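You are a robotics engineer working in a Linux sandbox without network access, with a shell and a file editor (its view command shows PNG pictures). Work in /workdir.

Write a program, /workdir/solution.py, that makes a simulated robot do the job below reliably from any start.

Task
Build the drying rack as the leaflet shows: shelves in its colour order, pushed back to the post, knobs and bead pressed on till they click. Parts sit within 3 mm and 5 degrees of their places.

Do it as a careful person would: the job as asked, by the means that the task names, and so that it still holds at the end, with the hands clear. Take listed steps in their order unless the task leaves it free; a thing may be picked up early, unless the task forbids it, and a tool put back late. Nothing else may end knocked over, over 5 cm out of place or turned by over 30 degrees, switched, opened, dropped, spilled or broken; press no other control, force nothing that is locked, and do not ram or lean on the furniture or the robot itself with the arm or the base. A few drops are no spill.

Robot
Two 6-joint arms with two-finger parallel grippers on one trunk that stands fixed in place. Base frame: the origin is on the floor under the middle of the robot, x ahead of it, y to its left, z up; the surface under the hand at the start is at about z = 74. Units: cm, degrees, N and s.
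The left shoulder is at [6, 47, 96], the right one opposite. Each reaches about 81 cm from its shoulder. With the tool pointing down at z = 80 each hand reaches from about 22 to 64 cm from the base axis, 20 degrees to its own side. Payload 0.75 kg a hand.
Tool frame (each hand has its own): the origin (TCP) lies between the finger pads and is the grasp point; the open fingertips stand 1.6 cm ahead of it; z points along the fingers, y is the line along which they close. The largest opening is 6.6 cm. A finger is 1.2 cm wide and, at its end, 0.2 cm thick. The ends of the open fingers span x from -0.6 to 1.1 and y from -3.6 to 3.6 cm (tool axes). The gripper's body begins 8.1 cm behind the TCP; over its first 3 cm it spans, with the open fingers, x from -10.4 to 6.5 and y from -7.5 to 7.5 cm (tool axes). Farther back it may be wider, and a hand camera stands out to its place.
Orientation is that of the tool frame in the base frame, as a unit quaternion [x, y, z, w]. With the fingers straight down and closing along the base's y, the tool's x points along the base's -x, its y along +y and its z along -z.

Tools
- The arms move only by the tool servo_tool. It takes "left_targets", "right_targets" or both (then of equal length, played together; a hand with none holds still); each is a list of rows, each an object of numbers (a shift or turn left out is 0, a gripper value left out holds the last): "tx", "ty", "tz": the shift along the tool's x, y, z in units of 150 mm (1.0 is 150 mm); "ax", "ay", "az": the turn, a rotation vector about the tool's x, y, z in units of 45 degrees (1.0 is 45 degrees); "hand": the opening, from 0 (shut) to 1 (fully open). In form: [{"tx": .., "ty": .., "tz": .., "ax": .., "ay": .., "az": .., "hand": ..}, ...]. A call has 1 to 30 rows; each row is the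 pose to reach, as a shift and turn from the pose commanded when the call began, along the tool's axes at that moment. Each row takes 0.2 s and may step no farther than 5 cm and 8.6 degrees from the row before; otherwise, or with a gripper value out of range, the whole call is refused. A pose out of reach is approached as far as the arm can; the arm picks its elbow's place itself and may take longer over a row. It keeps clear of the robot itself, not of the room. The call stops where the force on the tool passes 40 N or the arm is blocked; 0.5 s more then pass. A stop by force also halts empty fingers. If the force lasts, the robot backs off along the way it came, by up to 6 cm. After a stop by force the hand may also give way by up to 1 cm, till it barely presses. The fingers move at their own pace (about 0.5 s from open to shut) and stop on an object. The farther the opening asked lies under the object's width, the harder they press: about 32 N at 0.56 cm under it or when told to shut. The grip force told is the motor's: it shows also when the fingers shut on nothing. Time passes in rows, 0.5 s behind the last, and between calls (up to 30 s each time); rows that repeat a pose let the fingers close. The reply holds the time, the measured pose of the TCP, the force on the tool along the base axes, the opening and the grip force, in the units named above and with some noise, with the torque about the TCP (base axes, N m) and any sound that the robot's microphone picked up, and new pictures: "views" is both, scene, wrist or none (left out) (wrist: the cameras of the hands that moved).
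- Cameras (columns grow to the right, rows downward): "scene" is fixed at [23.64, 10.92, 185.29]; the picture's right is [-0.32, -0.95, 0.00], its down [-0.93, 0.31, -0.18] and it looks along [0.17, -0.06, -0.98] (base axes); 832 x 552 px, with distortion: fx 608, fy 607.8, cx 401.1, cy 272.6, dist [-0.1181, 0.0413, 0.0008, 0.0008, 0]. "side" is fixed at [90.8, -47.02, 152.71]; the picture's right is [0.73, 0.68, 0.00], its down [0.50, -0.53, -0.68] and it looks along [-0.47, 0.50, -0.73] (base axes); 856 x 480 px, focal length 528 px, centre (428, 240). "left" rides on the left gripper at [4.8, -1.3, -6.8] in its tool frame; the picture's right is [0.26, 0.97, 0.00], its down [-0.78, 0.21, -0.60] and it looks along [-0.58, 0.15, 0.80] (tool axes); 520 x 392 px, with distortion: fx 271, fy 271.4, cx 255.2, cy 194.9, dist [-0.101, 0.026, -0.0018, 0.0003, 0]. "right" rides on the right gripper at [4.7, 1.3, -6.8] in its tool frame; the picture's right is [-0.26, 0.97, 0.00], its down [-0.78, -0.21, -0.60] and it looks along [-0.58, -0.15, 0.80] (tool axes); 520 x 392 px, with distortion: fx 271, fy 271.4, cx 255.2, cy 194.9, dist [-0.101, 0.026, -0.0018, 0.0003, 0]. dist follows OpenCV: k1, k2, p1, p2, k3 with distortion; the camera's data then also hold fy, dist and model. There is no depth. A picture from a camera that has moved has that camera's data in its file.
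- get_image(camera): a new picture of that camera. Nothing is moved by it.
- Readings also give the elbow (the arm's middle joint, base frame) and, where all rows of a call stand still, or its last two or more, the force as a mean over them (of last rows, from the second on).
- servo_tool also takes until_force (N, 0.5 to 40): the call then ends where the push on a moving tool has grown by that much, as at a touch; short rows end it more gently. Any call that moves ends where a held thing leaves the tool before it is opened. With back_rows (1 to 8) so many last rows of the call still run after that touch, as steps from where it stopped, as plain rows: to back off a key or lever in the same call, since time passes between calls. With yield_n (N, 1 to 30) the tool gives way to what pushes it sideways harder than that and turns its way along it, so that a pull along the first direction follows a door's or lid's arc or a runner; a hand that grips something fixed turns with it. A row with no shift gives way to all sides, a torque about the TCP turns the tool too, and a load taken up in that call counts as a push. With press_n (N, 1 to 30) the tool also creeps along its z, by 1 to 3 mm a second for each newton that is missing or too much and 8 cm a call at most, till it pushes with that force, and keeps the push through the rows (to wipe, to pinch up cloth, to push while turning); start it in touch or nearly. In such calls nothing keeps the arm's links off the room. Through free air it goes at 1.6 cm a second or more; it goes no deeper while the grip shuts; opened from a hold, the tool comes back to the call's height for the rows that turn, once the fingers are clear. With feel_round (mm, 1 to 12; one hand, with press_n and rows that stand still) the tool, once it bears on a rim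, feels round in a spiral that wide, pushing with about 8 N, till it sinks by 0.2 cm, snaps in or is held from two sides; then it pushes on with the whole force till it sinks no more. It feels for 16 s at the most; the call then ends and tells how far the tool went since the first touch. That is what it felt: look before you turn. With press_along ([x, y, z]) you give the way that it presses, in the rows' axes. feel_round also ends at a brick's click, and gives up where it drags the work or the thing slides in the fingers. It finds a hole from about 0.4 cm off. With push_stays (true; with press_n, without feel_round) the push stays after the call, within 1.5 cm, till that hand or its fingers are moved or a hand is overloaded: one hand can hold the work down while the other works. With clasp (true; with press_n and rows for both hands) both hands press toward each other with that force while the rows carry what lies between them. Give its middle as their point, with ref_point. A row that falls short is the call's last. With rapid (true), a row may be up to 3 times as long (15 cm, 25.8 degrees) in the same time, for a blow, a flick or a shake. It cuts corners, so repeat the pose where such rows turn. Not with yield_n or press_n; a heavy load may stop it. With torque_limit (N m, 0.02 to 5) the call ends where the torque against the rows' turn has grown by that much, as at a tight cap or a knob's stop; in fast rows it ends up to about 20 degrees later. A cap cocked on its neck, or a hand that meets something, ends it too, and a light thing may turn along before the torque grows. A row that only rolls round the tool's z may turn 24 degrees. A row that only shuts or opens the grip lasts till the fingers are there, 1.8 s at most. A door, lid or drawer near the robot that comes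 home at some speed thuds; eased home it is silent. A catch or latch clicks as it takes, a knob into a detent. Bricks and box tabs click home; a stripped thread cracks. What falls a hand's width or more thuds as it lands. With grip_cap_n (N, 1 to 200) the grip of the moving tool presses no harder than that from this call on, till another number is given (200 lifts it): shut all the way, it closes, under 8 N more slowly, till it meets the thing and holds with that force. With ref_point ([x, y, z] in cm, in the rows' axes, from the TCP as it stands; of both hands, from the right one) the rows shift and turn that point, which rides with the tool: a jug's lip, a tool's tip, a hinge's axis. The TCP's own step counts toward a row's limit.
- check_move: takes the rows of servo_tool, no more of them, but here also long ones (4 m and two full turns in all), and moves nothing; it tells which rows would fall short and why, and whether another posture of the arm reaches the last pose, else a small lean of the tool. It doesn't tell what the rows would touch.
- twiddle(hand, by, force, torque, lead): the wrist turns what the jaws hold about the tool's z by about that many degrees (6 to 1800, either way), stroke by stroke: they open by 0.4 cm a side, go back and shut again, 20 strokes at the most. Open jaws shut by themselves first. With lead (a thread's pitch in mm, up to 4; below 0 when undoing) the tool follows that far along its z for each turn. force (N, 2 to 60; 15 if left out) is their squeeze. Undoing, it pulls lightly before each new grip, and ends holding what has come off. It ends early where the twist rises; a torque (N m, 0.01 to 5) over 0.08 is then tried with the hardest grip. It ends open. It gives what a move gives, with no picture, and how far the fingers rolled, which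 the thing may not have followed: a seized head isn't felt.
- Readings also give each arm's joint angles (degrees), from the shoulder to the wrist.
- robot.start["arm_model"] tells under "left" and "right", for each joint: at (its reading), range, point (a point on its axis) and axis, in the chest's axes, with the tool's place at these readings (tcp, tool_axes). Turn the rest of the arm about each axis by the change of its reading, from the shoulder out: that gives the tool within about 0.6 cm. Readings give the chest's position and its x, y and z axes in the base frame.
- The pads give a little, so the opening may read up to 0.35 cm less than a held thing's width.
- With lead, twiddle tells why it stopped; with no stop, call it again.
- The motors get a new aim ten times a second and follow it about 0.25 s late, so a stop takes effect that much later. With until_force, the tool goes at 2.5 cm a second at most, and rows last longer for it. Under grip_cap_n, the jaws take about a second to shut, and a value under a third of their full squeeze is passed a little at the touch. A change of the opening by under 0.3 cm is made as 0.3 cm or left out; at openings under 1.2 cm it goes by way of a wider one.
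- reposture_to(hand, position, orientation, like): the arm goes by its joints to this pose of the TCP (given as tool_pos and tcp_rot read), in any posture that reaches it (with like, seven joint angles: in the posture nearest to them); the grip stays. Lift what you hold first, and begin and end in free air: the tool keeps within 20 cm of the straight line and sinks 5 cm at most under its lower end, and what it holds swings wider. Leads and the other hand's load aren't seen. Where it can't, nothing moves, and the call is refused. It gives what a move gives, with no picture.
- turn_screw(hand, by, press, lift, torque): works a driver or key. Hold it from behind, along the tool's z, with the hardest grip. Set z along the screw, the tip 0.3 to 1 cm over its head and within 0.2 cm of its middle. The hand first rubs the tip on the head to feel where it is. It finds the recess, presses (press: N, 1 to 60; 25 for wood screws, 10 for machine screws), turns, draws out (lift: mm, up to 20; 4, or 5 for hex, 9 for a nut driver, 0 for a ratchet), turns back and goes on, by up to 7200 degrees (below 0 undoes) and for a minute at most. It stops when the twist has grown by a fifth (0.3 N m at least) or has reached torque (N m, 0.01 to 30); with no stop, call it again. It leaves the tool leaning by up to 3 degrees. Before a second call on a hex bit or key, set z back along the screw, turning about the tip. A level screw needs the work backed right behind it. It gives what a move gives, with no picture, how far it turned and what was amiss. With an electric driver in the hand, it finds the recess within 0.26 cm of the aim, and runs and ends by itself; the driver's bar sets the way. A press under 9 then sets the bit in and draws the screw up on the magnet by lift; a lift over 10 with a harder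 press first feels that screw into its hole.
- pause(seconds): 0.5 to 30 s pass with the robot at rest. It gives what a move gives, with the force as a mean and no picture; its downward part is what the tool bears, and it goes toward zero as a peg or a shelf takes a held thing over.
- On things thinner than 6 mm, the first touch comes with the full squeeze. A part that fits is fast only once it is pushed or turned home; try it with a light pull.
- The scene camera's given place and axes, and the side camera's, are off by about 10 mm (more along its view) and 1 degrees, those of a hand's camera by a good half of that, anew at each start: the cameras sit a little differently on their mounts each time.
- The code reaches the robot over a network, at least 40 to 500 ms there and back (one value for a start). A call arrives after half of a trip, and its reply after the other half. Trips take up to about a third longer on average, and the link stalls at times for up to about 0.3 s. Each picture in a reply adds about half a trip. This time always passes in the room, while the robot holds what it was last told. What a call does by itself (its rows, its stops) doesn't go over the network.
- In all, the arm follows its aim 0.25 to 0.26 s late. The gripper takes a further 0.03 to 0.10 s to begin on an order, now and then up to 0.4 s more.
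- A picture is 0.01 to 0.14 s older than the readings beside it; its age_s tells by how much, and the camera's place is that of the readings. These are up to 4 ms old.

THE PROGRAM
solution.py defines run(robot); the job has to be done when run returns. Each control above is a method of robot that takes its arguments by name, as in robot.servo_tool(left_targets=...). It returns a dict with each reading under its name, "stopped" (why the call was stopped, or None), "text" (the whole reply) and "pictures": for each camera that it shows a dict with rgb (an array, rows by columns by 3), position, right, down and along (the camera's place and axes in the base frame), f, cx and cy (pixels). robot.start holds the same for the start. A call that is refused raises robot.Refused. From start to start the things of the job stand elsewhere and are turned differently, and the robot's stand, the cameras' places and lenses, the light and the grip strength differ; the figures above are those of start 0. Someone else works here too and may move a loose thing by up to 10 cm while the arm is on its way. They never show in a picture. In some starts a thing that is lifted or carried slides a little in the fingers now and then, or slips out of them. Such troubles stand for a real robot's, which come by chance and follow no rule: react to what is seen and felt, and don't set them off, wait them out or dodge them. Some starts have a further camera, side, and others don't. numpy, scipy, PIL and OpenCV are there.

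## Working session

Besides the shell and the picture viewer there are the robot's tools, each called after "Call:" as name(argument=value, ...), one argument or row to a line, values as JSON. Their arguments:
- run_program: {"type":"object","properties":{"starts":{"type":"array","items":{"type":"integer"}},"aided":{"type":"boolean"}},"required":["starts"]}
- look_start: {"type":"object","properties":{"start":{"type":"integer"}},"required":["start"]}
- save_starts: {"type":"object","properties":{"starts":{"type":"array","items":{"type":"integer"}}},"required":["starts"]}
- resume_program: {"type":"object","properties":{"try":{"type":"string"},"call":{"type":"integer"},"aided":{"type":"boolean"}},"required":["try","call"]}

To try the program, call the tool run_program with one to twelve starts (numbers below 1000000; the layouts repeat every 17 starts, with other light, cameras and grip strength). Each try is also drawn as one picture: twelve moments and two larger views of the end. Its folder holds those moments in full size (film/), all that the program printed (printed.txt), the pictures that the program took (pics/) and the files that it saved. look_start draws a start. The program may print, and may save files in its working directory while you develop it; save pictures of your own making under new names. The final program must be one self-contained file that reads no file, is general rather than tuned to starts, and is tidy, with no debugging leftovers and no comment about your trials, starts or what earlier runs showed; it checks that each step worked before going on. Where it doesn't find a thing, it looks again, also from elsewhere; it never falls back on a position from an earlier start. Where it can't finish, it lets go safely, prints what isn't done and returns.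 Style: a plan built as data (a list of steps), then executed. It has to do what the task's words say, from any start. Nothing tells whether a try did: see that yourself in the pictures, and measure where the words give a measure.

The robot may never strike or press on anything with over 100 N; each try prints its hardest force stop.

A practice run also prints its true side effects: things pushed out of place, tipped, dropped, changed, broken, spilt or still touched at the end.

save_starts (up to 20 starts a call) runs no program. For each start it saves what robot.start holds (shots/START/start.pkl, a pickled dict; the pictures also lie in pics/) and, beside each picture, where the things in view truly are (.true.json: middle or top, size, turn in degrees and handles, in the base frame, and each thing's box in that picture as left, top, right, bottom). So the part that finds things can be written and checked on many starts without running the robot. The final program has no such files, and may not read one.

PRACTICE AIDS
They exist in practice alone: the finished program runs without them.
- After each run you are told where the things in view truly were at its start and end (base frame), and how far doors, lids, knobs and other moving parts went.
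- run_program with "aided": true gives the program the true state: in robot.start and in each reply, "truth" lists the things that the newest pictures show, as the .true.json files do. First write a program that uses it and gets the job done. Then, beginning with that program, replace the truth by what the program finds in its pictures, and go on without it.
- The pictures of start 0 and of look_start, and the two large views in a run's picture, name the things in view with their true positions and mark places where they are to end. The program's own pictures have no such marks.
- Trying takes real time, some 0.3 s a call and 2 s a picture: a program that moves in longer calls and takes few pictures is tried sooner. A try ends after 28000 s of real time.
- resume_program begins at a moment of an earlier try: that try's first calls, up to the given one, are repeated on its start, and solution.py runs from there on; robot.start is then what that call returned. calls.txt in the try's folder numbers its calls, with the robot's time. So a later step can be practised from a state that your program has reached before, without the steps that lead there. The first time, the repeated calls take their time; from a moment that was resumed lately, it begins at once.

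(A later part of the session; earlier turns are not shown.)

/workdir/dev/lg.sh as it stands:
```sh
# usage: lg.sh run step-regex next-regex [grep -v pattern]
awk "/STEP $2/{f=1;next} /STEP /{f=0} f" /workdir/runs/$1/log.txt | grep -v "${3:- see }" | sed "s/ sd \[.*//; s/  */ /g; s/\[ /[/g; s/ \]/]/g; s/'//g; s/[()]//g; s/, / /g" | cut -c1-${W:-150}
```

```bash
cd /workdir; python dev/summ.py runs/061_* | cut -c1-330; W=170 bash dev/lg.sh 061_start181 "left panel" XXX | head -50
```

```text
061_start174 bead@249 85s po3 N10 snap; blueS@309 80s gr2
061_start175 bead@271 98s w1 po3 N14 snap; blueS@338 78s gr2; check1@450 68s po3 N10; yellowS@615 77s gr2; yellowK@675 132s pe3 w3 po2 N12 snap
061_start176 bead@242 114s po3 N16 snap; blueS@311 108s gr2 STOP,T:the move was hindered: stopped in row 6 (left hand
061_start177 bead@287 106s pe2 w1 po3 N8 snap; blueS@361 84s gr2
061_start178 RP@71 187s pe6 w9; yoke@211 102s w4; bead@335 143s pe2 w2 po3 N14 snap; blueS@413 98s gr2; greenS@533 97s gr2; redS@762 111s gr2; redK@822 300s pe3 w3 po4 N6 T:the red knob has not clicked,snap; check4@976 83s gr2
061_start179 post@107 142s pe5 w8; bead@307 96s w1 po3 N12 snap; blueS@373 80s gr2
061_start180 bead@241 117s pe2 w2 po3 N16 snap; greenK@503 123s gr2 w1 po1 N8 snap
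061_start181 LP@28 114s STOP,T:the move was hindered: stopped in row 6 (left hand,T:the left panel cannot be found,T:there is no room for the base
061_start182 bead@247 106s pe2 w3 po3 N8 snap; blueK@361 122s pe4 w4 po1 N12 snap; greenS@477 70s gr2
061_start183 base@10 66s T:the base is not where it was; RP@68 79s pe3 w3; post@124 154s pe7 w7; bead@345 120s gr2 po3 N12 T:the bead is not between the fingers as it should b,snap; greenS@512 85s gr2 STOP,T:the move was hindered: stopped in row 5 (right han
061_start184 rod@173 99s pe2 w3; bead@242 104s po3 N8 snap; blueS@303 88s gr2; yellowK@569 112s gr2 w1 N14 T:the yellow knob is not between the fingers as it s,snap
061_start185 post@102 132s pe7 w7; bead@301 94s pe2 w1 po3 N12 snap; blueS@371 76s gr2; greenS@498 67s gr2
 28 63.1 note site [41.04 3.94 -1.43]
 28 63.1 note choice left panel left cost 0.0 grip 11 stops 2
 30 67.3 see left left panel sup 0.65 n 732 far 18 sur 3 [-0.27 0.34 -0.17 0.16 0.46 -0.64]
 34 72.6 miss take [0.02 -0.14 0.]
 36 74.8 note grip left panel 0.88 for 0.86 force 33.0
 38 76.6 see left left panel sup 0.53 n 530 far 14 sur 3 [-0.1 0.23 -0.18 -0.38 -0.03 -0.8]
 40 78.0 see left left panel sup 0.54 n 522 far 14 sur 1 [-0.05 0.15 -0.24 -0.16 -0.21 -0.18]
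 42 84.0 ! servo_tool stopped in row 6 left hand: the held thing left the tool; the commanded pose is now the measured one {}
 42 84.0 TROUBLE the move was hindered: stopped in row 6 left hand: the held thing left the tool; the commanded pose is now the measured one
 50 96.7 see scene base sup 0.79 n 225 far 148 sur 6 [0.17 0.21 0.07 0.26 0.02 -0.4]
 50 96.7 see scene post sup 0.65 n 41 far 144 sur 2 [-0.01 -0.06 0.01 0.48 -0.06 0.02]
 50 96.7 see scene yoke sup 0.92 n 145 far 146 sur 1 [0.02 -0.02 -0.09 0.02 -0.13 0.03]
 50 96.7 see scene rod sup 0.46 n 63 far 152 sur 152 [0.94 0.43 -0.13 -0.08 -0.4 -1.03]
 50 96.7 see scene left board sup 0.87 n 273 far 155 sur 5 [-0.01 0.06 0.15 0.06 -0.42 0.22]
 50 96.7 see scene right board sup 0.85 n 255 far 149 sur 2 [0.06 -0.02 -0.11 -0.12 -0.21 -0.01]
 50 96.7 see scene blue shelf sup 0.85 n 410 far 154 sur 1 [-0. 0. 0.04 0.04 0.09 -0.02]
 50 96.7 see scene green shelf sup 0.85 n 442 far 152 sur 1 [-0.04 0.03 0.13 0.19 0.38 -0.03]
 50 96.7 see scene yellow shelf sup 0.81 n 267 far 159 sur 1 [-0.01 -0. 0.03 0.08 0.08 0.02]
 50 96.7 see scene red shelf sup 0.90 n 513 far 150 sur 0 [-0. -0. -0. 0.07 -0.08 0.02]
 53 100.6 spot scene left panel [] 
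 54 100.6 spot side left panel [] 
 55 100.6 spot scene left panel [] 
 56 100.6 spot side left panel [] 
 58 106.5 spot left left panel [0.06] [48.92 47.69 76.05] 
 58 106.5 see left left panel sup 0.53 n 428 far 27 sur 0 [-0.11 0.23 -0.33 -0.65 0.23 0.45]
 60 111.1 see left left panel sup 0.39 n 334 far 14 sur 192 [-1.26 -0.22 -1.1 -3.85 2.36 1.91]
 62 114.5 spot left left panel [] 
 64 119.7 spot right left panel [] 
 66 122.1 spot left left panel [] 
 68 124.9 spot right left panel [] 
 70 127.9 spot right left panel [] 
 72 130.9 spot left left panel [0.27] [48.82 47.69 76.04] 
 72 130.9 see left left panel sup 0.75 n 322 far 34 sur 0 [-0.11 -0.11 0.52 -0.11 -0.14 -0.07]
 74 133.9 see left left panel sup 0.43 n 415 far 19 sur 88 [1.44 -0.17 -0.67 1.02 0.2 -2.98]
 76 136.5 spot right left panel [] 
 76 136.5 TROUBLE the left panel cannot be found
 81 147.7 see scene base sup 0.79 n 226 far 148 sur 4 [0.01 0.06 0.08 0.24 0.07 -0.1]
 81 147.7 see scene post sup 0.65 n 41 far 144 sur 1 [0. -0.08 0.01 0.34 -0.09 0.13]
 81 147.7 see scene yoke sup 0.91 n 150 far 146 sur 1 [0. -0.01 -0.08 0.01 -0.13 0.02]
 81 147.7 see scene rod sup 0.49 n 62 far 152 sur 148 [0.95 0.42 -0.12 -0.05 -0.37 -1.12]
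 81 147.7 see scene left board sup 0.87 n 273 far 155 sur 4 [-0.01 0.06 0.15 0.08 -0.42 0.2]
 81 147.7 see scene right board sup 0.85 n 254 far 149 sur 1 [0.06 -0.01 -0.09 -0.11 -0.19 -0.01]
 81 147.7 see scene blue shelf sup 0.85 n 409 far 154 sur 1 [0. -0. 0.05 -0. 0.08 -0.02]
 81 147.7 see scene green shelf sup 0.84 n 443 far 152 sur 0 [-0.05 0.02 0.14 0.09 0.38 -0.03]
 81 147.7 see scene yellow shelf sup 0.82 n 406 far 158 sur 0 [0.01 -0. 0.03 0.03 -0. -0.02]
 81 147.7 see scene red shelf sup 0.90 n 515 far 150 sur 0 [-0. -0. -0. 0.06 -0.07 0.03]
 84 151.2 spot scene left panel [0.14] [49.32 47.67 75.7] 
 84 151.2 see scene left panel sup 0.59 n 259 far 147 sur 1 [0.08 0.21 -0.25 -0.29 0.17 -0.]
 86 156.5 see left left panel sup 0.42 n 408 far 16 sur 11 [1.46 1.59 -1.72 0.19 0.71 0.57]
 88 160.9 spot scene rod [0.22] [47.99 -2.47 75.41] 
```

View /workdir/runs/061_start181/film.png

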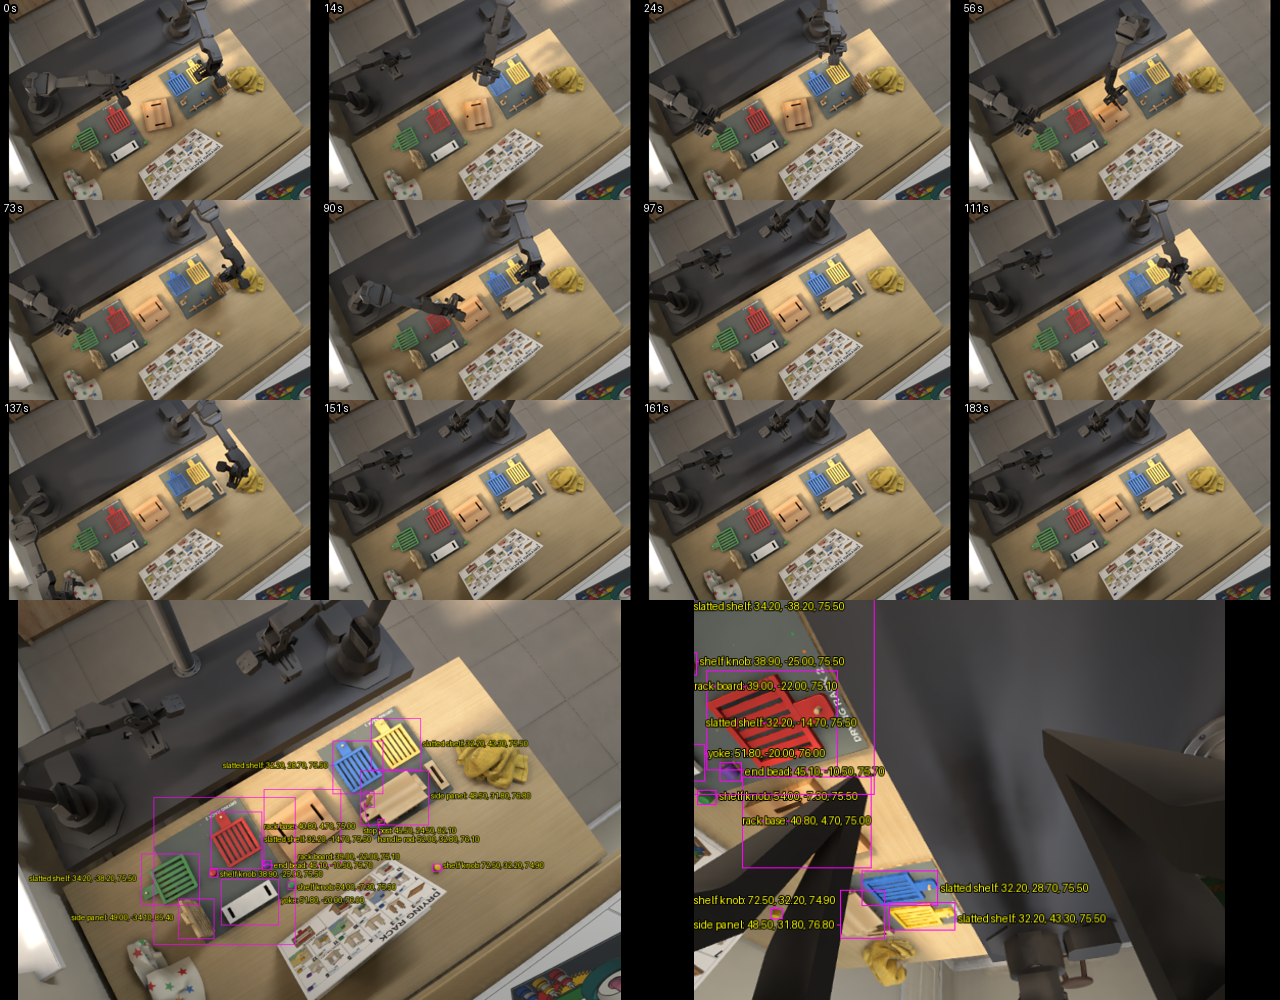

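```bash
cd /workdir; cat src/e_parts.py src/j_find.py
```

```text
# ------------------------------------------------------------------ the kit
# The rack's frame is that of its base: x to the right, y to the back, z up from the base's top.

TABLE = 74.0
BOARD, BOARD_HALF = 0.6, (15.0, 16.5)
BASE = (8.8, 7.6, 2.0)
SLOT_X, SLOT_Y, POST_Y = 6.1, -0.8, 5.63
TENON, PANEL_TOP, EAR_HOLE, EAR_TOP = 1.6, 15.0, 18.2, 19.9
PLATE = 0.43
RAILS = [1.28 + 3.5 * level for level in range(4)]
POST = (0.595, 15.0)
POST_DEPTH = 1.8
ROD_HEAD, ROD_LENGTH, ROD_TIP = 1.7, 14.7, 1.0
SHELF_HALF, SHELF_HIGH, TONGUE_END, PEG_Y, PEG_TOP = 5.75, 0.82, -10.32, -8.84, 1.77
KNOB = (1.05, 0.9)
BEAD = (1.1, 1.0)


@dataclass
class Grip:
    """The tool's pose in a thing's frame, the width between the fingers, and how much it is disliked."""
    tool: np.ndarray
    width: float
    cost: float


@dataclass
class Kind:
    """What is known of a sort of thing: turns are the ways in which it is like itself, rests those in which it can lie."""
    shape: Shape
    boxes: Boxes
    grips: list = ()
    turns: list = (np.eye(4),)
    rests: list = (np.eye(4),)


def grips(point, across, way, width, tilts, cost=0.0, flips=(1, -1)):
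    """Pinches whose fingertips reach a point along a way, tilted about the line between them."""
    found = []
    for tilt in tilts:
        tip = np.array(point, float) - np.multiply(way, 0.49 * abs(math.sin(tilt * DEG)))
        for flip in flips:
            tool = frame(tip, rot(np.multiply(across, tilt * DEG)) @ way, np.multiply(across, flip))
            found.append(Grip(tool @ shift(-0.38, 0, -TIP), width, cost + (tilt / 45) ** 2))
    return found


SPINS = [turn(EZ, a * DEG) for a in range(0, 360, 15)]
LYING = turn(EX, 90 * DEG)
UPSIDE_DOWN = turn(EX, np.pi)
LEANING = shift(z=1.0) @ turn(EX, 58.6 * DEG)


def base_kind():
    x, y, high = BASE
    a, b, front, back = SLOT_X - 0.483, SLOT_X + 0.483, SLOT_Y - 3.04, SLOT_Y + 3.04
    spans = [(-x, x, -y, front, -high, 0), (-x, x, back, y, -high, 0), (-a, a, front, back, -high, 0),
             (b, x, front, back, -high, 0), (-x, -b, front, back, -high, 0)]
    shape = Shape([box(*s) for s in spans], rims=[((0, POST_Y, 0), EZ, 0.615)])
    walls = [g for side in (-1, 1)
             for g in grips((side * (b + x) / 2, SLOT_Y, -0.85), EX, -EZ, x - b, range(-45, 46, 15))]
    return Kind(shape, Boxes.of((-x, x, -y, y, -high, 0)), walls, rests=[shift(z=high)])


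def panel_kind(inward):
    """A side panel whose rails lie toward +x (inward 1) or -x."""
    t, face = PLATE, inward * (PLATE + 0.8)
    ear = Solid([(a * (t - c), b * (1.6 - c), z) for a in (-1, 1) for b in (-1, 1)
                 for c, z in ((0, PANEL_TOP), (0, EAR_TOP - 0.2), (0.18, EAR_TOP))])
    rails = [Solid([(x, y, top - down) for x in (inward * t, face)
                    for y, down in ((-5.5, 0.7), (-5.5, 0.3), (-4.85, 0), (5.5, 0), (5.5, 0.7))]) for top in RAILS]
    plate, tenon = (-t, t, -5.5, 5.5, 0, PANEL_TOP), (-t, t, -2.98, 2.98, -TENON, 0)
    foot = Solid([(a * (t - c), b * (2.98 - c), z) for a in (-1, 1) for b in (-1, 1)
                  for c, z in ((0, 0), (0, 0.2 - TENON), (0.18, -TENON))])
    shape = Shape([box(*plate), foot, ear] + rails, rims=[((x, 0, EAR_HOLE), EX, 0.58) for x in (-t, t)])
    boxes = Boxes.of(plate, tenon, (-t, t, -1.6, 1.6, PANEL_TOP, EAR_TOP),
                     *[(inward * t, face, -5.5, 5.5, top - 0.7, top) for top in RAILS])
    pinches = grips((0, 0, EAR_HOLE - 1.9), EX, -EZ, 2 * t, range(-50, 51, 10))
    for grip in pinches:
        foot_in_view = -0.1 < grip.tool[2, 0] < 0.4
        grip.cost += 0.0 if foot_in_view else 0.8
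    return Kind(shape, boxes, pinches, rests=[shift(z=t) @ turn(EY, -inward * 90 * DEG)])


def post_kind():
    r, length = POST
    pinches = [g for deep, cost in ((2.4, 0.0), (1.2, 0.5))
               for g in grips((0, 0, length - deep), EX, -EZ, 2 * r, (0, 8, 16, 20, 24, 32, 40, 48, 56), cost)]
    return Kind(Shape([drum(r, 0, length, bevel=0.1)]), Boxes.of((-r, r, -r, r, 0, length)), pinches,
                [turn(EZ, a * DEG) for a in np.arange(0, 360, 7.5)], [shift(z=r) @ LYING])


def yoke_kind():
    a, b, h = SLOT_X - 0.5, SLOT_X + 0.5, PLATE
    spans = [(-8, 8, -2.6, -1.64, -h, h), (-8, 8, 1.64, 2.6, -h, h), (-a, a, -1.64, 1.64, -h, h),
             (b, 8, -1.64, 1.64, -h, h), (-8, -b, -1.64, 1.64, -h, h)]
    pinches = [g for x in (0, 4) for deep, cost in ((0.25, 0.0), (-0.14, 0.8))
               for g in grips((x, 0, -h - deep), EY, -EZ, 5.2, range(-40, 41, 10), cost + 0.2 * x)]
    return Kind(Shape([box(*s) for s in spans]), Boxes.of((-8, 8, -2.6, 2.6, -h, h)), pinches,
                [np.eye(4), turn(EZ, np.pi), UPSIDE_DOWN, turn(EY, np.pi)], [shift(z=h)])


def rod_kind():
    """The rod lies along z, with the underside of its head at the origin."""
    shape = Shape([drum(1.095, -ROD_HEAD, 0, bevel=0.2), drum(0.495, 0, ROD_LENGTH - ROD_TIP),
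                   drum(0.376, ROD_LENGTH - ROD_TIP, ROD_LENGTH, bevel=0.1)])
    boxes = Boxes.of((-1, 1, -1, 1, -ROD_HEAD, 0), (-0.47, 0.47, -0.47, 0.47, 0, ROD_LENGTH))
    return Kind(shape, boxes, grips((0, -0.7, -0.85), EX, -EY, 2.11, range(-50, 11, 10), flips=(1,)), SPINS,
                [shift(z=1.1) @ turn(EX, 92.5 * DEG)])


def shelf_kind():
    w, l, h = 5.555, SHELF_HALF, SHELF_HIGH
    inner = l - 0.94
    back = Solid([(a * (w - dx), l - dy, z) for a in (-1, 1) for z in (0, h)
                  for dx, dy in ((0, 0.94), (0, 0.475), (0.41, 0))])
    outline = [(1.69, -l)] + [(0.94 + 0.75 * math.cos(a), TONGUE_END + 0.75 - 0.75 * math.sin(a))
                              for a in np.arange(4) * np.pi / 6]
    solids = [box(-w, w, -l, -inner, 0, h), back, box(-w, 0.97 - w, -inner, inner, 0, h),
              box(w - 0.97, w, -inner, inner, 0, h), drum(0.39, h, PEG_TOP, 0, PEG_Y),
              Solid([(a * x, y, z) for x, y in outline for a in (-1, 1) for z in (0, h)])]
    solids += [box(k * 1.71 - 0.54, k * 1.71 + 0.54, -inner, inner, 0, 0.33) for k in range(-2, 3)]
    boxes = Boxes.of((-w, w, -l, l, 0, h), (-1.69, 1.69, TONGUE_END, -l, 0, h),
                     (-0.39, 0.39, PEG_Y - 0.39, PEG_Y + 0.39, h, PEG_TOP))
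    pinches = [g for y, cost in ((-8.8, 0.0), (-7.5, 0.1))
               for g in grips((0, y, 0.12), EX, -EZ, 3.38, (-16, -8, 0, 4, 8, 12, 16, 24, 32), cost)]
    return Kind(Shape(solids), boxes, pinches)


def knob_kind():
    """The knob stands along z with its hole below."""
    r, h = KNOB
    pinches = (grips((0, 0, 0.4 - h), EX, -EZ, 2 * r, (0, 10, 20, 30, 40, 48))
               + grips((0, 0, h - 0.4), EX, EZ, 2 * r, (40, 50)))
    return Kind(Shape([drum(r, -h, h, bevel=0.2)]), Boxes.of((-r, r, -r, r, -h, h)), pinches, SPINS,
                [shift(z=h), shift(z=r) @ LYING, shift(z=h) @ UPSIDE_DOWN])


def bead_kind():
    """The bead's hole opens toward -z."""
    r, h = BEAD
    return Kind(Shape([drum(r, -h, h, bevel=0.2)], rims=[((0, 0, -h), EZ, 0.5)]), Boxes.of((-r, r, -r, r, -h, h)),
                grips((0, -0.42, 0.1), EX, -EY, 2 * r, (-45, 0, 20, 30, 38, 45)), SPINS,
                [shift(z=r) @ LYING, shift(z=h), shift(z=h) @ UPSIDE_DOWN])


def board_kind(side):
    """A board that the kit is laid out on, with the holders of its parts."""
    (w, l), x = BOARD_HALF, -12.5 * side
    span = (-w, w, -l, l, 0, BOARD)
    holders = [(x - 1.6, x + 1.6, 5.2, 14.8, 0, 2.2)] + {
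        1: [(10, 13, 5, 8, 0, 2.0), (-0.5, 0.5, 11.3, 14.9, 0, 2.0), (6.5, 7.5, 11.3, 14.9, 0, 2.0)],
        -1: [(-5.2, -4.2, 10.4, 15.2, 0, 1.5), (0.2, 1.2, 10.4, 15.2, 0, 1.5), (-12.4, -10.6, 4.8, 7.4, 0, 0.95)]}[side]
    return Kind(Shape([box(*span)]), Boxes.of(span, *holders))


def leaflet_kind():
    """The leaflet leans on its stand, with the middle of its lower edge over the origin."""
    corners = apply(LEANING, [(-21, 0, 0), (21, 0, 0), (21, 29.7, 0), (-21, 29.7, 0)])
    shape = Shape([], lines=zip(corners, np.roll(corners, 1, 0)), blank=[Solid([*corners, *corners + EY * 0.2])])
    return Kind(shape, Boxes.join([Boxes.of((-21, 21, 0, 29.7, -3, 0), margin=1.0).at(LEANING), Boxes.of((-21, 21, 9, 20, 0, 16))]))


TINTS = {"blue": (-0.35, 0.44), "green": (-0.55, -0.5), "yellow": (0.2, -0.95), "red": (0.97, -0.08), "bead": (0.29, 0.56),
         "base": (0.28, -0.37), "rod": (0.28, -0.37), "post": (0.24, -0.35), "panel": (0.2, -0.33), "yoke": (0.03, -0.05),
         "board": (-0.03, -0.06), "table": (0.16, -0.29)}
COLOURS = ("blue", "green", "yellow", "red")
COLOURED = [colour + sort for colour in COLOURS for sort in (" shelf", " knob")]
BOARDS = ("left board", "right board")
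HOLDERS = {"left panel": ("left board", shift(-12.5, 10, BOARD + TENON)), "post": ("left board", shift(11.5, 6.5, BOARD)),
           "rod": ("left board", frame((-3.32, 13.1, 2.1), EX, EZ)), "right panel": ("right board", shift(12.5, 10, BOARD + TENON)),
           "yoke": ("right board", shift(-2, 12.8, 2.03)), "bead": ("right board", frame((-11.5, 6.1, 1.7), EX, EZ))}
SOCKETS = {"left panel": TENON, "right panel": TENON, "post": 1.4}
SHELF_KIND, KNOB_KIND = shelf_kind(), knob_kind()
KINDS = {"base": base_kind(), "left panel": panel_kind(1), "right panel": panel_kind(-1), "post": post_kind(),
         "yoke": yoke_kind(), "rod": rod_kind(), "bead": bead_kind(),
         "left board": board_kind(1), "right board": board_kind(-1), "leaflet": leaflet_kind(),
         **{c + " shelf": SHELF_KIND for c in COLOURS}, **{c + " knob": KNOB_KIND for c in COLOURS}}
# ------------------------------------------------------------------ finding

CELL = 0.2
SQUARES = np.dstack(np.meshgrid(np.arange(22, 92, CELL), np.arange(-76, 76, CELL), indexing="ij"))
FACING = -90 * DEG
ICONS = [(-7.8, 17.0, 0), (5.7, 17.0, 0), (19.2, 17.0, 0), (-7.8, 8.4, 0)]


def tint(rgb):
    """A colour apart from its brightness: its red and its blue against its green."""
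    level = np.log(rgb + 12.0)
    return level[..., [0, 2]] - level[..., [1]]


def alike(rgb, name):
    """How near colours are to a thing's, from 0 to 1. Paint keeps its hue in any light, but not its depth."""
    wanted = next(np.array(TINTS[word]) for word in name.split() if word in TINTS)
    (a, b), depth = unit(wanted), norm(wanted)
    along, across = np.moveaxis(tint(rgb) @ np.float32([[a, -b], [b, a]]), -1, 0)
    if depth > 0.55:
        width = (0.04 + 0.11 * np.abs(along)) * (1.0 if "yellow" in name else 1.4)
        near = np.clip(4 * (along / depth - 0.35), 0, 1) * np.exp(-0.5 * (across / width) ** 2)
    else:
        near = np.exp(-0.5 * (((along - depth) / (0.08 + 0.2 * depth)) ** 2 + (across / (0.08 + 0.1 * depth)) ** 2))
    return near.astype(np.float32)


def is_small(name):
    return KINDS[name].shape.radius < 2


def plan_of(view, camera, height):
    """A picture redrawn as a plan of the table at some height; it is black where the picture ends."""
    P = apply(inv(camera), np.dstack([SQUARES, np.full(SQUARES.shape[:2], height)]))
    return View({"rgb": sample(view.rgb, view.project(P)) * view.shows(P)[..., None], "f": 1, "cx": 0, "cy": 0})


def from_above(shape, rest):
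    """The level edges of a lying shape as seen from above, their tangents, and points spread over its top."""
    eye = apply(inv(rest), EZ * 500)
    points, tangents = shape.outline(eye)
    seen = np.flatnonzero(~shape.hides(eye, points, -0.025) & (np.abs(tangents @ rest[2, :3]) < 0.5))
    seen = seen[::len(seen) // 110 + 1]
    corners = apply(rest, shape.corners)
    inner = np.random.default_rng(0).uniform(corners.min(0), corners.max(0), (400, 3)) * [1, 1, 0] - EZ
    inner = inner[shape.hides(eye, apply(inv(rest), inner), -0.1)][:40]
    return apply(rest, points[seen]), tangents[seen] @ rest[:3, :3].T, inner


def peaks(scores, count, apart):
    """The places in a map of the highest scores that lie so many cells apart."""
    scores = scores.copy()
    for _ in range(count):
        i, j = np.unravel_index(scores.argmax(), scores.shape)
        yield i, j
        scores[max(i - apart, 0):i + apart + 1, max(j - apart, 0):j + apart + 1] = -np.inf


def sweep_outline(view, camera, name, rest, yaws, count):
    """Slide a lying thing's outline and colour over the table: the best scores, with its poses over the floor."""
    shape, pad = KINDS[name].shape, 130
    points, tangents, inner = from_above(shape, rest)
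    middle = np.r_[apply(rest, shape.centre)[:2], np.median(points[:, 2])]
    height = TABLE + middle[2] + (0 if name in BOARDS else BOARD / 2)
    plan = plan_of(view, camera, height)
    maps = np.concatenate([plan.edge_map(2) / len(points), [alike(plan.image, name) * plan.rgb.any(2) / len(inner)]])
    maps = np.pad(maps, ((0, 0), (pad, pad), (pad, pad)))
    maps = {(i, j): maps[:, i::2, j::2].copy() for i in (0, 1) for j in (0, 1)}
    rows, columns = SQUARES[::2, ::2].shape[:2]
    best, turned = np.zeros((2, rows, columns), np.float32)
    for yaw in np.arange(*yaws, 0.5 / shape.radius):
        R = about(2, yaw)
        bins = np.round((np.pi - yaw - np.arctan2(tangents[:, 1], tangents[:, 0])) / np.pi * View.BINS).astype(int) % View.BINS
        cells = np.round((np.r_[points, inner] - middle) @ R[:2].T / CELL).astype(int) + pad
        sums = np.zeros((2, rows, columns), np.float32)
        for k, (i, j) in zip([*bins, *[View.BINS] * len(inner)], cells):
            sums[k // View.BINS] += maps[i % 2, j % 2][k, i // 2:i // 2 + rows, j // 2:j // 2 + columns]
        total = sums[0] * np.sqrt(sums[1])
        turned[total > best] = yaw
        best = np.maximum(best, total)
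    return [(best[i, j], flat(*SQUARES[2 * i, 2 * j], 0, turned[i, j]) @ moved(rest, -middle * [1, 1, 0]))
            for i, j in peaks(best, count, int(shape.radius))]


def sweep_colour(view, camera, name, count):
    """Search the table for a lone spot of a thing's colour: the best scores, with its poses over the floor."""
    near = alike(plan_of(view, camera, TABLE + 1.3).image, name)
    x, y = np.mgrid[-14:15, -14:15] * CELL
    far, bearing = np.hypot(x, y), np.arctan2(y, x)
    sectors = [(far > 2.0) & (far < 2.7) & (np.cos(bearing - a * DEG) > 0.87) for a in range(0, 360, 45)]
    core, *around = [cv2.filter2D(near, -1, mask / mask.sum()) for mask in [far < 0.95, *sectors]]
    scores = cv2.GaussianBlur(core - 0.6 * np.max(around, 0) - np.mean(around, 0), (0, 0), 1.0)
    return [(scores[i, j], shift(*SQUARES[i, j]) @ KINDS[name].rests[0]) for i, j in peaks(scores, count, 9)]


def sweep_leaflet(view, camera):
    """The pose at which the leaflet's rim is brightest against what lies round it."""
    sheet = KINDS["leaflet"].shape
    points, tangents = sheet.points[::20], sheet.tangents[::20]
    outward = np.cross(LEANING[:3, 2], tangents)
    white = np.log(cv2.GaussianBlur(cv2.dilate(view.image.min(2), np.ones((3, 3))), (0, 0), 1.5) + 12)
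    grid = np.array([(x, y, TABLE) for x in np.arange(54, 84, 1.2) for y in np.arange(-36, 36, 1.2)])
    best = (-np.inf, None)
    for yaw in FACING + np.arange(-39, 40, 3) * DEG:
        rims = [apply(inv(camera), grid[:, None] + (points + outward * side) @ about(2, yaw).T) for side in (-1.0, 1.5)]
        inside, outside = [sample(white, view.project(P)) for P in rims]
        seen = view.shows(rims[1])
        scores = (np.clip(inside - outside, -0.35, 0.35) * seen).sum(1) / np.sqrt(seen.sum(1) + 10)
        if scores.max() > best[0]:
            best = scores.max(), flat(*grid[scores.argmax()], yaw)
    return best[1]


def colour_order(view, leaflet):
    """The colours of the knobs in the leaflet's steps, whose pose in the camera's frame is given; None if unclear."""
    patch = np.array([(x, y, 0) for x in np.linspace(-1, 1, 9) for y in np.linspace(-1, 1, 9)])
    P = apply(leaflet @ LEANING, np.array(ICONS)[:, None] + patch)
    if not view.shows(P).all():
        return None
    rgb = sample(view.image, view.project(P))
    scores = {colour: np.sort(alike(rgb, colour))[:, -12:].mean(1) for colour in COLOURS}
    ranked = sorted((sum(scores[c][k] for k, c in enumerate(order)), order) for order in itertools.permutations(COLOURS))
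    trace("note", "order %s %.2f" % (ranked[-1][1], ranked[-1][0] - ranked[-2][0]))
    return ranked[-1][1] if ranked[-1][0] > ranked[-2][0] + 0.3 else None


def clutter_in(view, camera):
    """The middles of the squares of the table, 4 cm wide, that something with a colour and a pattern of its own covers."""
    plan = plan_of(view, camera, TABLE + 4)
    seen, tints = plan.rgb.any(2), tint(plan.image)
    bare = np.median(tints[seen & (alike(plan.image, "table") > 0.3)], axis=0)
    other = cv2.blur(((np.linalg.norm(tints - bare, axis=2) > 0.11) & seen).astype(np.float32), (20, 20))
    pattern = cv2.blur(plan.edge_map(1).max(0), (30, 30))
    rows, columns = np.nonzero(((other > 0.5) & (pattern > 0.2))[10::20, 10::20])
    return np.c_[SQUARES[10::20, 10::20][rows, columns], np.full(len(rows), TABLE + 4)]


def overlap(view, name, T):
    """How well a small part's outline covers the patch of its colour, from 0 to 1; T is its pose in the camera's frame."""
    corners = view.project(apply(T, KINDS[name].shape.corners))
    hull = ConvexHull(corners).equations
    grid = corners.mean(0) + np.dstack(np.mgrid[-20:21, -20:21]) * np.ptp(corners, axis=0).max() / 24
    inside = (grid @ hull[:, :2].T + hull[:, 2]).max(-1) < 0
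    near = np.minimum(2 * alike(sample(view.image, grid), name), 1)
    return (near * inside).sum() / np.maximum(near, inside).sum()


def tongue_shows(view, name, T):
    """How well a shelf's tongue shows its colour, from 0 to 1; the rest of it looks alike either way round."""
    P = apply(T, [[(x, y, SHELF_HIGH) for x in (-1.0, 1.0)] for y in np.arange(-9.5, -6, 1.0)])
    return np.mean(np.minimum(2 * alike(sample(view.image, view.project(P)), name), 1) * view.shows(P))


def kit_shows(view, name, T):
    """How well the parts that are laid out on a board show in their holders, from 0 to 1."""
    fits = [fit_shape(view, KINDS[part].shape, T @ place, spread(0.3, 1.5)) for part, (board, place) in HOLDERS.items()
            if board == name and not is_small(part)]
    return np.mean([match.support if match else 0 for match in fits])


def hole_shows(view, name, T):
    """Whether the end of a round part that faces the camera has a hole."""
    out = circle(1.0)[0]
    face = EZ * KINDS[name].shape.corners[:, 2].max() * np.sign(inv(T)[2, 3])
    core, ring = [sample(view.image, view.project(apply(T, face + out * r))[None])[0].sum(1) for r in (0.2, 0.68)]
    trace("hole", view, name, T, np.percentile(core, 30) / np.median(ring))
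    return np.percentile(core, 30) < 0.7 * np.median(ring)
```

```bash
cd /workdir; cat src/l_seek.py; sed -n 1,60p src/k_hands.py; sed -n 178,258p src/k_hands.py
```

```text
# ------------------------------------------------------- looking for things

LOOKOUTS = [(x, y * side, TABLE) for y in (14, 44) for x in (40, 60) for side in SIDE.values()]
GUESSED = spread((0.4, 0.4, 0.6), (3, 3, 2.5))
LIES = [np.eye(3)] + [about(2, yaw * DEG) @ about(0, tilt * DEG) for tilt, step in ((22, 60), (90, 15))
                      for yaw in range(0, 360 if tilt < 90 else 180, step)]


class Seeker(Hands):
    """Finds things: at the start, and when they have been moved or have fallen."""

    def __init__(self, robot):
        super().__init__(robot)
        self.overhead = [camera for camera in ("scene", "side") if camera in robot.start["pictures"]]
        self.decoys, self.lost, self.unexamined = [], set(), set()

    def free_hands(self, point):
        """The hands that hold nothing, the nearest to a point first."""
        return sorted((hand for hand in SIDE if not self.held(hand)), key=lambda hand: norm(point - shoulder(hand)))

    def stand_aside(self):
        for hand in self.free_hands(np.zeros(3)):
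            self.rest(hand, ASIDE)

    def approach(self, points, far, *wishes):
        """Bring some hand's camera to where it sees the points, and tell which."""
        for hand in self.free_hands(np.reshape(points, (-1, 3)).mean(0)):
            self.make_way(hand, [pose(np.reshape(points, (-1, 3)).mean(0) + EZ * far / 2, UPSIDE_DOWN[:3, :3])])
            if self.watch(hand, points, far, *wishes):
                return hand
        return None

    def pictures(self, name, *places):
        """Pictures to search for a thing: from above with the arms aside, then from the hands, over some places and all about.

        While something tall may stand anywhere, the hands stay high.
        """
        for camera in self.overhead * 2:
            self.stand_aside()
            yield camera, self.eyes.picture(camera)
        for place in (*places, *LOOKOUTS):
            hand = self.approach(np.array(place), 28, -EZ, [UNSEEN] * (name in ("base", *SOCKETS, *BOARDS)))
            if hand:
                yield hand, self.eyes.picture(hand)

    def guesses(self, camera, view, name):
        """Where a picture may show a thing that lies about: how likely each pose is, and the pose."""
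        eye, kind = self.belief.pose(camera + " camera"), KINDS[name]
        if name == "leaflet":
            return [(1.0, sweep_leaflet(view, eye))]
        if name in BOARDS:
            found = sweep_outline(view, eye, name, np.eye(4), (FACING - 0.5, FACING + 0.5), 6)
            return [(score, moved(T, EZ * TABLE)) for score, T in found if T[1, 3] * SIDE[name.split()[0]] > 0]
        if is_small(name):
            found = sweep_colour(view, eye, name, 8)
        else:
            flip = shift(*kind.shape.centre) @ turn(EX if name == "rod" else EZ, np.pi) @ shift(*-kind.shape.centre)
            found = [(score, T @ other) for rest in kind.rests for score, T in sweep_outline(view, eye, name, rest, (0, 2 * np.pi), 4)
                     for other in ([np.eye(4), flip] if name in ("base", "rod", *COLOURED) else [np.eye(4)])]
            if name in HOLDERS:
                found.append((0.4, moved(self.belief.pose(HOLDERS[name][0]) @ HOLDERS[name][1], -EZ * (TABLE + BOARD))))
        others = Boxes.join(self.boxes(n) for n in self.things() if n not in BOARDS and not self.belief.rides(n, name)
                            and (not is_small(name) or n == "leaflet" or n.split()[0] == name.split()[0]))
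        kept = []
        for score, T in found:
            place = apply(T, kind.shape.centre) * [1, 1, 0]
            place[2] = self.ground(place)
            if not others.hides(eye[:3, 3], place[None], 0.3 * is_small(name))[0]:
                score -= 0.5 * sum(norm((place - decoy)[:2]) < 2.0 for other, decoy in self.decoys if other == name)
                kept.append((score - 0.5 * self.clutter.hides(eye[:3, 3], place[None], 2.0)[0], moved(T, EZ * place[2])))
        return kept

    def spot(self, camera, view, name, least=0.15):
        """Search a picture for a thing, and take it into the belief if it is there."""
        belief, eye = self.belief, camera + " camera"
        found, back, known = self.guesses(camera, view, name), inv(belief.pose(eye)), name in belief.local
        if not is_small(name):
            axes, (shape, screens) = twice(back[:3, :3]), self.eyes.model(camera, name)
            cov = axes @ GUESSED @ axes.T * (6 if name == "leaflet" else 1)
            found += [(0.4, belief.pose(name))] if known else []
            fits = [(score, fit_shape(view, shape, back @ T, cov, screens)) for score, T in found]
            found = [(score * 0.5 + match.support - 0.65 + 0.3 * ("shelf" in name and tongue_shows(view, name, match.pose))
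                      + (name in BOARDS and not known and kit_shows(view, name, match.pose) - 0.4),
                      belief.pose(eye) @ match.pose) for score, match in fits
                     if match is not None and match.support > SURE and len(match.points) > 30 and score > 0.15]
        score, T = max(found, key=lambda item: item[0], default=(-np.inf, None))
        trace("spot", camera, name, sorted([round(float(s), 2) for s, _ in found])[::-1][:3], T)
        if score < least * is_small(name):
            return False
        belief.put(name, back @ T, spread(0.5, 1) if is_small(name) else spread(1.0, 2), eye)
        belief.attach(name, None)
        if name in ("base", "leaflet", *BOARDS):
            level = flat(*T[:2, 3], TABLE + KINDS[name].rests[0][2, 3], yaw_of(T))
            belief.assume(None, name, level, FLAT * (25 if name == "leaflet" else 1))
        elif "shelf" in name and T[2, 3] < TABLE + 2:
            under = self.ground(apply(T, KINDS[name].shape.corners))
            level = flat(*T[:2, 3], under.max(), yaw_of(T))
            belief.assume(None, name, level, spread((50, 50, 0.08), (1, 1, 500)) * (36 if known else 9 if np.ptp(under) else 1))
        if is_small(name):
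            self.unexamined.add(name)
        else:
            self.eyes.see(camera, view, name)
        return True

    def find(self, name):
        """Look for a thing until it is found, first where it last was."""
        last = [apply(self.belief.pose(name), KINDS[name].shape.centre)[:2].tolist() + [TABLE]] if name in self.belief.local else []
        for camera, view in self.pictures(name, *last):
            if self.spot(camera, view, name) and (self.examine(name) if is_small(name) else not last or self.confirm(name)):
                return
        raise Trouble("the %s cannot be found" % name)

    def locate(self, name):
        """Make sure of how a thing lies, if it has not been seen yet or only from afar. It is no clutter itself."""
        if name not in self.belief.local or (name in self.unexamined and not self.examine(name)):
            self.find(name)
        self.clutter = self.clutter[self.clutter.room(self.boxes(name)) > 1.5]

    def confirm(self, name):
        """Look at a thing from near by; False if it is not there."""
        T, shape = self.belief.pose(name), KINDS[name].shape
        hand = name not in ("leaflet", *BOARDS) and self.approach(apply(T, shape.corners[::len(shape.corners) // 6]), 24)
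        if hand and self.eyes.verdicts(hand, name)[name] is False:
            self.decoys.append((name, apply(T, shape.centre)))
            return False
        return True

    def survey(self):
        """See where everything is. Knobs that are hidden now are looked for when their turn comes."""
        belief = self.belief
        self.stand_aside()
        view = self.eyes.picture("scene")
        hidden = [name for name in ("leaflet", *BOARDS, "base", *[colour + " shelf" for colour in COLOURS])
                  if not self.spot("scene", view, name)]
        for name in hidden:
            self.find(name)
        for name, (board, T) in HOLDERS.items():
            belief.put(name, T, spread((0.15, 0.15, 0.05), (0.5, 0.5, 1.5)), board)
            belief.attach(name, None)
        for name in HOLDERS:
            if not is_small(name) and self.eyes.see("scene", view, name) is False:
                belief.loosen(name, SHIFTED)
        self.note_clutter(view)
        for colour in COLOURS:
            self.spot("scene", view, colour + " knob", 0.55)
        self.fixed = [FURNITURE]
        for hand in SIDE:
            if self.watch(hand, apply(belief.pose("base"), KINDS["base"].shape.corners[::3]), 26):
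                self.eyes.look(hand, "base", hand + " board")
            self.rest(hand)

    def review(self):
        """The loose things that a picture from above shows to be gone from their places."""
        self.stand_aside()
        view = self.eyes.picture("scene")
        return [name for name in self.things() if self.belief.parent[name] is None and name != "leaflet"
                and not is_small(name) and "panel" not in name and self.eyes.see("scene", view, name) is False]

    def note_clutter(self, view):
        """Mind what else lies on the table, beyond the boards."""
        eye = self.belief.pose("scene camera")
        places = clutter_in(view, eye)
        left, right = [self.belief.pose(board)[1, 3] for board in BOARDS]
        known = Boxes.join([self.boxes(name) for name in self.things()] + [self.arm(hand) for hand in SIDE])
        places = places[~known.hides(eye[:3, 3], places, 2.0) & (np.abs(places[:, 0] - 55) < 26)
                        & ((places[:, 1] > left + BOARD_HALF[0] + 2) | (places[:, 1] < right - BOARD_HALF[0] - 2))]
        places = places[(np.linalg.norm(places[:, None] - places, axis=2) < 6).sum(1) > 2]
        self.clutter = Boxes.of(*[(x - 2, x + 2, y - 2, y + 2, TABLE, TABLE + 9) for x, y, _ in places])

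    def read_leaflet(self):
        """The colours of the shelves from the lowest up."""
        for camera in (*self.overhead, *SIDE):
            if camera in SIDE:
                T = self.belief.pose("leaflet") @ LEANING
                self.rest(OTHER[camera])
                self.watch(camera, apply(T, ICONS), 32, -T[:3, 2])
            view = self.eyes.picture(camera)
            if self.eyes.see(camera, view, "leaflet"):
                order = colour_order(view, self.belief.pose("leaflet", camera + " camera"))
                if order:
                    return order
        raise Trouble("the leaflet cannot be read")

    def close_up(self, name, way):
        """Look at a small round part from near by: for each way that it may lie, how well that fits, and the fit."""
        belief, middle = self.belief, self.belief.pose(name)[:3, 3]
        hand = self.approach(middle + np.array([(0, 0, 0.9), (1, 0, 0), (-1, 0, 0), (0, 1, 0), (0, -1, 0)]), 16, way)
        if not hand:
            return None
        view, eye = self.eyes.picture(hand), hand + " camera"
        self.eyes.see(hand, view, min(BOARDS, key=lambda board: norm(belief.pose(board)[:3, 3] - middle)))
        spots = [T[:3, 3] + EZ * TABLE for score, T in sweep_colour(view, belief.pose(eye), name, 4) if score > 0.2]
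        middle = min(spots, key=lambda spot: norm(spot - middle), default=None)
        if middle is None or norm(middle - belief.pose(name)[:3, 3]) > 5:
            return None
        back, screens = inv(belief.pose(eye)), self.eyes.screens(hand, [name])
        sight = middle + EZ * 0.4 - belief.pose(eye)[:3, 3]
        middle = middle + EZ * 0.4 + sight / sight[2] * (self.ground(middle) - TABLE - 0.3)
        fits = [fit_shape(view, KINDS[name].shape, back @ pose(middle, R), spread(0.3, 5), screens, 2) for R in LIES]
        scores = np.array([(m.support - 0.004 * m.cost + overlap(view, name, m.pose)) / 2 if m else 0 for m in fits])
        trace("note", "fits %s" % scores)
        return (hand, view, scores, fits) if scores.max() > 0.62 else None

    def examine(self, name):
        """See how a small round part lies and at which end its hole is; False if it is not there."""
        belief, looks, way = self.belief, [], -EZ
        axes = np.array(LIES)[:, :, 2]
        for attempt in range(4):
            look = self.close_up(name, way)
            if not look and not looks:
                self.decoys.append((name, belief.pose(name)[:3, 3]))
                return False
            looks += [look] if look else []
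            scores = np.sum([scores for _, _, scores, _ in looks], axis=0) + 0.04 * (axes[:, 2] > 0.99)
            best = scores.argmax()
            slants = [unit(inv(fits[best].pose)[:3, 3])[2] if fits[best] else 0 for *_, fits in looks]
            clearest = np.abs(slants).argmax()
            _, view, _, fits = looks[clearest]
            flip = UPSIDE_DOWN if hole_shows(view, name, fits[best].pose) == (slants[clearest] > 0) else np.eye(4)
            if look and look[3][best]:
                hand, view, _, fits = look
                belief.put(name, fits[best].pose @ flip, spread(0.4, 5), hand + " camera")
                belief.attach(name, None)
                self.settle(name)
                self.eyes.see(hand, view, name)
            lead = scores[best] - scores[np.abs(axes @ axes[best]) < 0.75].max()
            trace("note", "lie %d lead %.2f slant %.2f" % (best, lead, slants[clearest]))
            if abs(slants[clearest]) > 0.55 and lead > 0.05:
                break
            outward = unit((belief.pose(name)[:3, 3] - shoulder(looks[0][0])) * [1, 1, 0])
            level = axes[best] * np.sign(axes[best] @ outward) if axes[best][2] < 0.5 else outward
            way = 3 * unit(level * (-1) ** attempt - 0.8 * EZ)
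        self.unexamined.discard(name)
        return True

    def settle(self, name):
        """Take it that a small round part lies on the table or a board, unless it is seen well above them."""
        T = self.belief.pose(name)
        upright = abs(T[2, 2]) > 0.7
        rest = self.ground(T[:3, 3]) + KINDS[name].shape.corners[:, 2 if upright else 0].max()
        if T[2, 3] < rest + 1.3:
            level = frame(np.r_[T[:2, 3], rest], EZ * np.sign(T[2, 2]) if upright else T[:3, 2] * [1, 1, 0], T[:3, 1] + 1e-6)
            tilted = gap(T, level)[1] > 12 * DEG
            self.belief.assume(None, name, level, spread((50, 50, 0.3), (8, 8, 500)) if tilted else spread((50, 50, 0.15), (2, 2, 500)))
# ------------------------------------------------------- taking and carrying

REST = np.array([30, -18, 112, 0, 80, 0]) * DEG
ASIDE = np.array([88, -16, 112, 0, 80, 0]) * DEG
HOVER = 5.5
SPARE = 1.3
LIFT = 3.0
AWKWARD = 5.0
STRADDLE = {"base": OPEN, "rod": 0.9, "bead": 0.9}
UNSEEN = Boxes.of((26, 60, -80, 80, TABLE, 96), (60, 100, -45, 45, TABLE, 101))
FLAT = spread((50, 50, 0.03), (0.1, 0.1, 500))


@dataclass
class Hold:
    """How a thing is taken: by which hand and grip, turned how where it lies and where it goes.

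    The trim makes up for how far the arm has been seen to land beside its aim with it.
    """
    name: str
    hand: str
    grip: Grip
    take: np.ndarray
    put: np.ndarray
    origin: np.ndarray = None
    trim: tuple = (0.0, 0.0, 0.0)

    def swing(self, T):
        """How far the thing has swung between the pads, if that is its pose in the tool's frame."""
        return rotvec((T @ self.take @ self.grip.tool)[:3, :3])[1]


def backed(T, cm):
    return T @ shift(z=-cm)


def about_pads(angle):
    """The tool's turn about the line between its pads, about which a held thing can swing."""
    return pose(PADS, about(1, angle)) @ pose(-PADS)


def lifted(T):
    return [T, moved(T, EZ * LIFT)]


def pecks(radius):
    """Where to try an opening: at its middle, then round about."""
    return np.array([(0, 0)] * 2 + [radius * heading(k * 0.8 * np.pi + 9 * radius)[:2] for k in range(5)])


def pokes(way, opening):
    """Poses in which the fingers push at the origin along a way, and their foremost points. Open ones have to be square to it."""
    tools = np.array([frame((0, 0, 0), math.sin(tilt) * heading(swing) - math.cos(tilt) * EZ, flip * heading(swing + np.pi / 2))
                      for tilt in np.r_[0:20:5, 20:61:10] * DEG for flip in (1, -1)
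                      for swing in math.atan2(way[1], way[0]) + np.arange(24) * 15 * DEG])
    tools = tools[(tools[:, :3, 2] @ way > 0.05) & (np.abs(tools[:, :3, 1] @ way) < (0.1 if opening else 0.4))]
    tips = FINGERTIP + np.outer(np.clip(1.5 * tools[:, :3, 0] @ way, -0.49, 0.49), EX)
    tools[:, :3, 3] = -np.einsum("nij,nj->ni", tools[:, :3, :3], tips)
    return tools, tips

        return False

    @staticmethod
    def rate(space, tools, wary=False):
        """How much each line of tool poses is disliked, without bound if it cannot be had; it is entered at its first.

        A wary hand, which has to lean as its load swings, wants more room.
        """
        _, across, down = np.moveaxis(tools[..., 0, 2, :3], -1, 0)
        postures, good = line_postures(space.hand, np.concatenate([backed(tools[..., :1, :, :], HOVER * 0.8), tools], -3))
        strains = strain(postures)
        costs = strains[..., 1] + 0.4 * strains.max(-1) + 6 * np.abs(across)
        good = good[..., -1] & (np.abs(across) < 0.5) & (down < -0.4)
        if good.any():
            rooms = space.rooms(postures[good].reshape(-1, 6)).reshape(3, good.sum(), -1).min(2)
            fingers, body = rooms[0], rooms[1:].min(0)
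            costs[good] += 2 * np.maximum(0.1 - fingers, 0) + 12 * np.maximum(-fingers, 0)
            costs[good] += 1.2 * np.maximum(1.6 - body, 0) ** 2 + 4 * wary * np.maximum(0.6 - body, 0)
            good[good] = (fingers > -0.35) & (body > 0)
        return np.where(good, costs, np.inf)

    def options(self, name, path, hands=tuple(SIDE), more=(), without=()):
        """The ways to hold a thing at path[0] and along the other poses: cost and turn by hand and grip."""
        kind, found = KINDS[name], {}
        opening = min(OPEN, max(grip.width for grip in kind.grips) + SPARE)
        tools = np.array(path) @ (np.array(kind.turns) @ np.array([[grip.tool] for grip in kind.grips]))[:, :, None]
        for hand in hands:
            space = self.space(hand, opening, without=[name, *without], more=more, alone=True)
            space.all = Boxes.join([space.all, kind.boxes.at(path[0])])
            for number, costs in enumerate(self.rate(space, tools, name == "post")):
                if np.isfinite(costs.min()):
                    grip = kind.grips[number]
                    shun = sum(1.0 + 1.5 * (hold.grip is grip) for hold in self.failed if (hold.name, hold.hand) == (name, hand))
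                    found[hand, number] = costs.min() + grip.cost / 2 + shun / 2, kind.turns[costs.argmin()]
        return found

    def ground(self, points):
        """The height of the table or board under each point."""
        on = [(np.abs(apply(inv(self.belief.pose(n)), points)[..., :2]) < BOARD_HALF).all(-1)
              for n in BOARDS if n in self.belief.local]
        return TABLE + BOARD * np.any(on, axis=0)

    def spots(self, name):
        """Poses in which the thing can be set down, clear of all else and near to either hand."""
        kind, found = KINDS[name], []
        others = Boxes.join([self.boxes(n)[int(n in BOARDS):].columns(1.2 * self.belief.rides(n, "base"))
                             for n in self.things() if not self.belief.rides(n, name)] + [self.clutter, self.reserved])
        grid = np.array([(x, y, 0) for x in np.arange(30, 58, 2.0) for y in np.arange(-50, 51, 2.0)])
        outline = kind.shape.corners - kind.shape.centre
        for rest in kind.rests:
            spins = len(kind.turns) > 4 and abs(rest[2, 2]) > 0.9
            for R in [turn(EZ, a * DEG) @ rest for a in range(0, 1 if spins else 360, 45)]:
                under = self.ground(grid[:, None] + (outline + unit(outline) * 0.8) @ R[:3, :3].T)
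                middle = apply(R, kind.shape.centre) * [1, 1, 0]
                poses = np.array([moved(R, p - middle + EZ * z) for p, z in zip(grid, under[:, 0])])
                room = kind.boxes.at(poses).room(others).reshape(len(poses), -1).min(1)
                costs = np.linalg.norm(grid - [[(40, 16, 0)], [(40, -16, 0)], [(34, 0, 0)]], axis=2) - 6 * room
                costs[:, (room < 0.8) | (np.ptp(under, axis=1) > 0)] = np.inf
                found += [poses[index] for index in set(costs.argmin(1)) if np.isfinite(costs.min())]
        return found

    def choose(self, name, path, hands=tuple(SIDE), more=()):
        """How to take a thing toward path[0], and where to set it down on the way if one hold will not do."""
        corners = apply(self.belief.pose(name), KINDS[name].shape.corners)
        places = [moved(self.belief.pose(name), EZ * np.clip(np.max(self.ground(corners) - corners[:, 2]), 0, BOARD)), None]
        options = [self.options(name, lifted(places[0])), self.options(name, path, hands, more)]

        def best(i, j):
            return min([(options[i][key][0] + options[j][key][0], key) for key in options[i] if key in options[j]],
                       default=(np.inf, None))

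        if best(0, 1)[0] > AWKWARD and options[0] and options[1]:
            places += self.spots(name)
            options += [self.options(name, lifted(T)) for T in places[2:]]
        stops = shortest_path([[best(i, j)[0] + AWKWARD * 0.7 for j in range(len(places))] for i in range(len(places))])
        if stops is None:
            raise Missing(name, "cannot be taken to its place as it lies")
        hand, number = key = best(0, stops[1])[1]
        take, put = options[0][key][1], options[stops[1]][key][1]
        trace("note", "choice %s %s cost %.1f grip %d stops %d" % (name, hand, best(0, stops[1])[0], number, len(stops)))
        return Hold(name, hand, KINDS[name].grips[number], take, put @ inv(take)), places[stops[1]]
```

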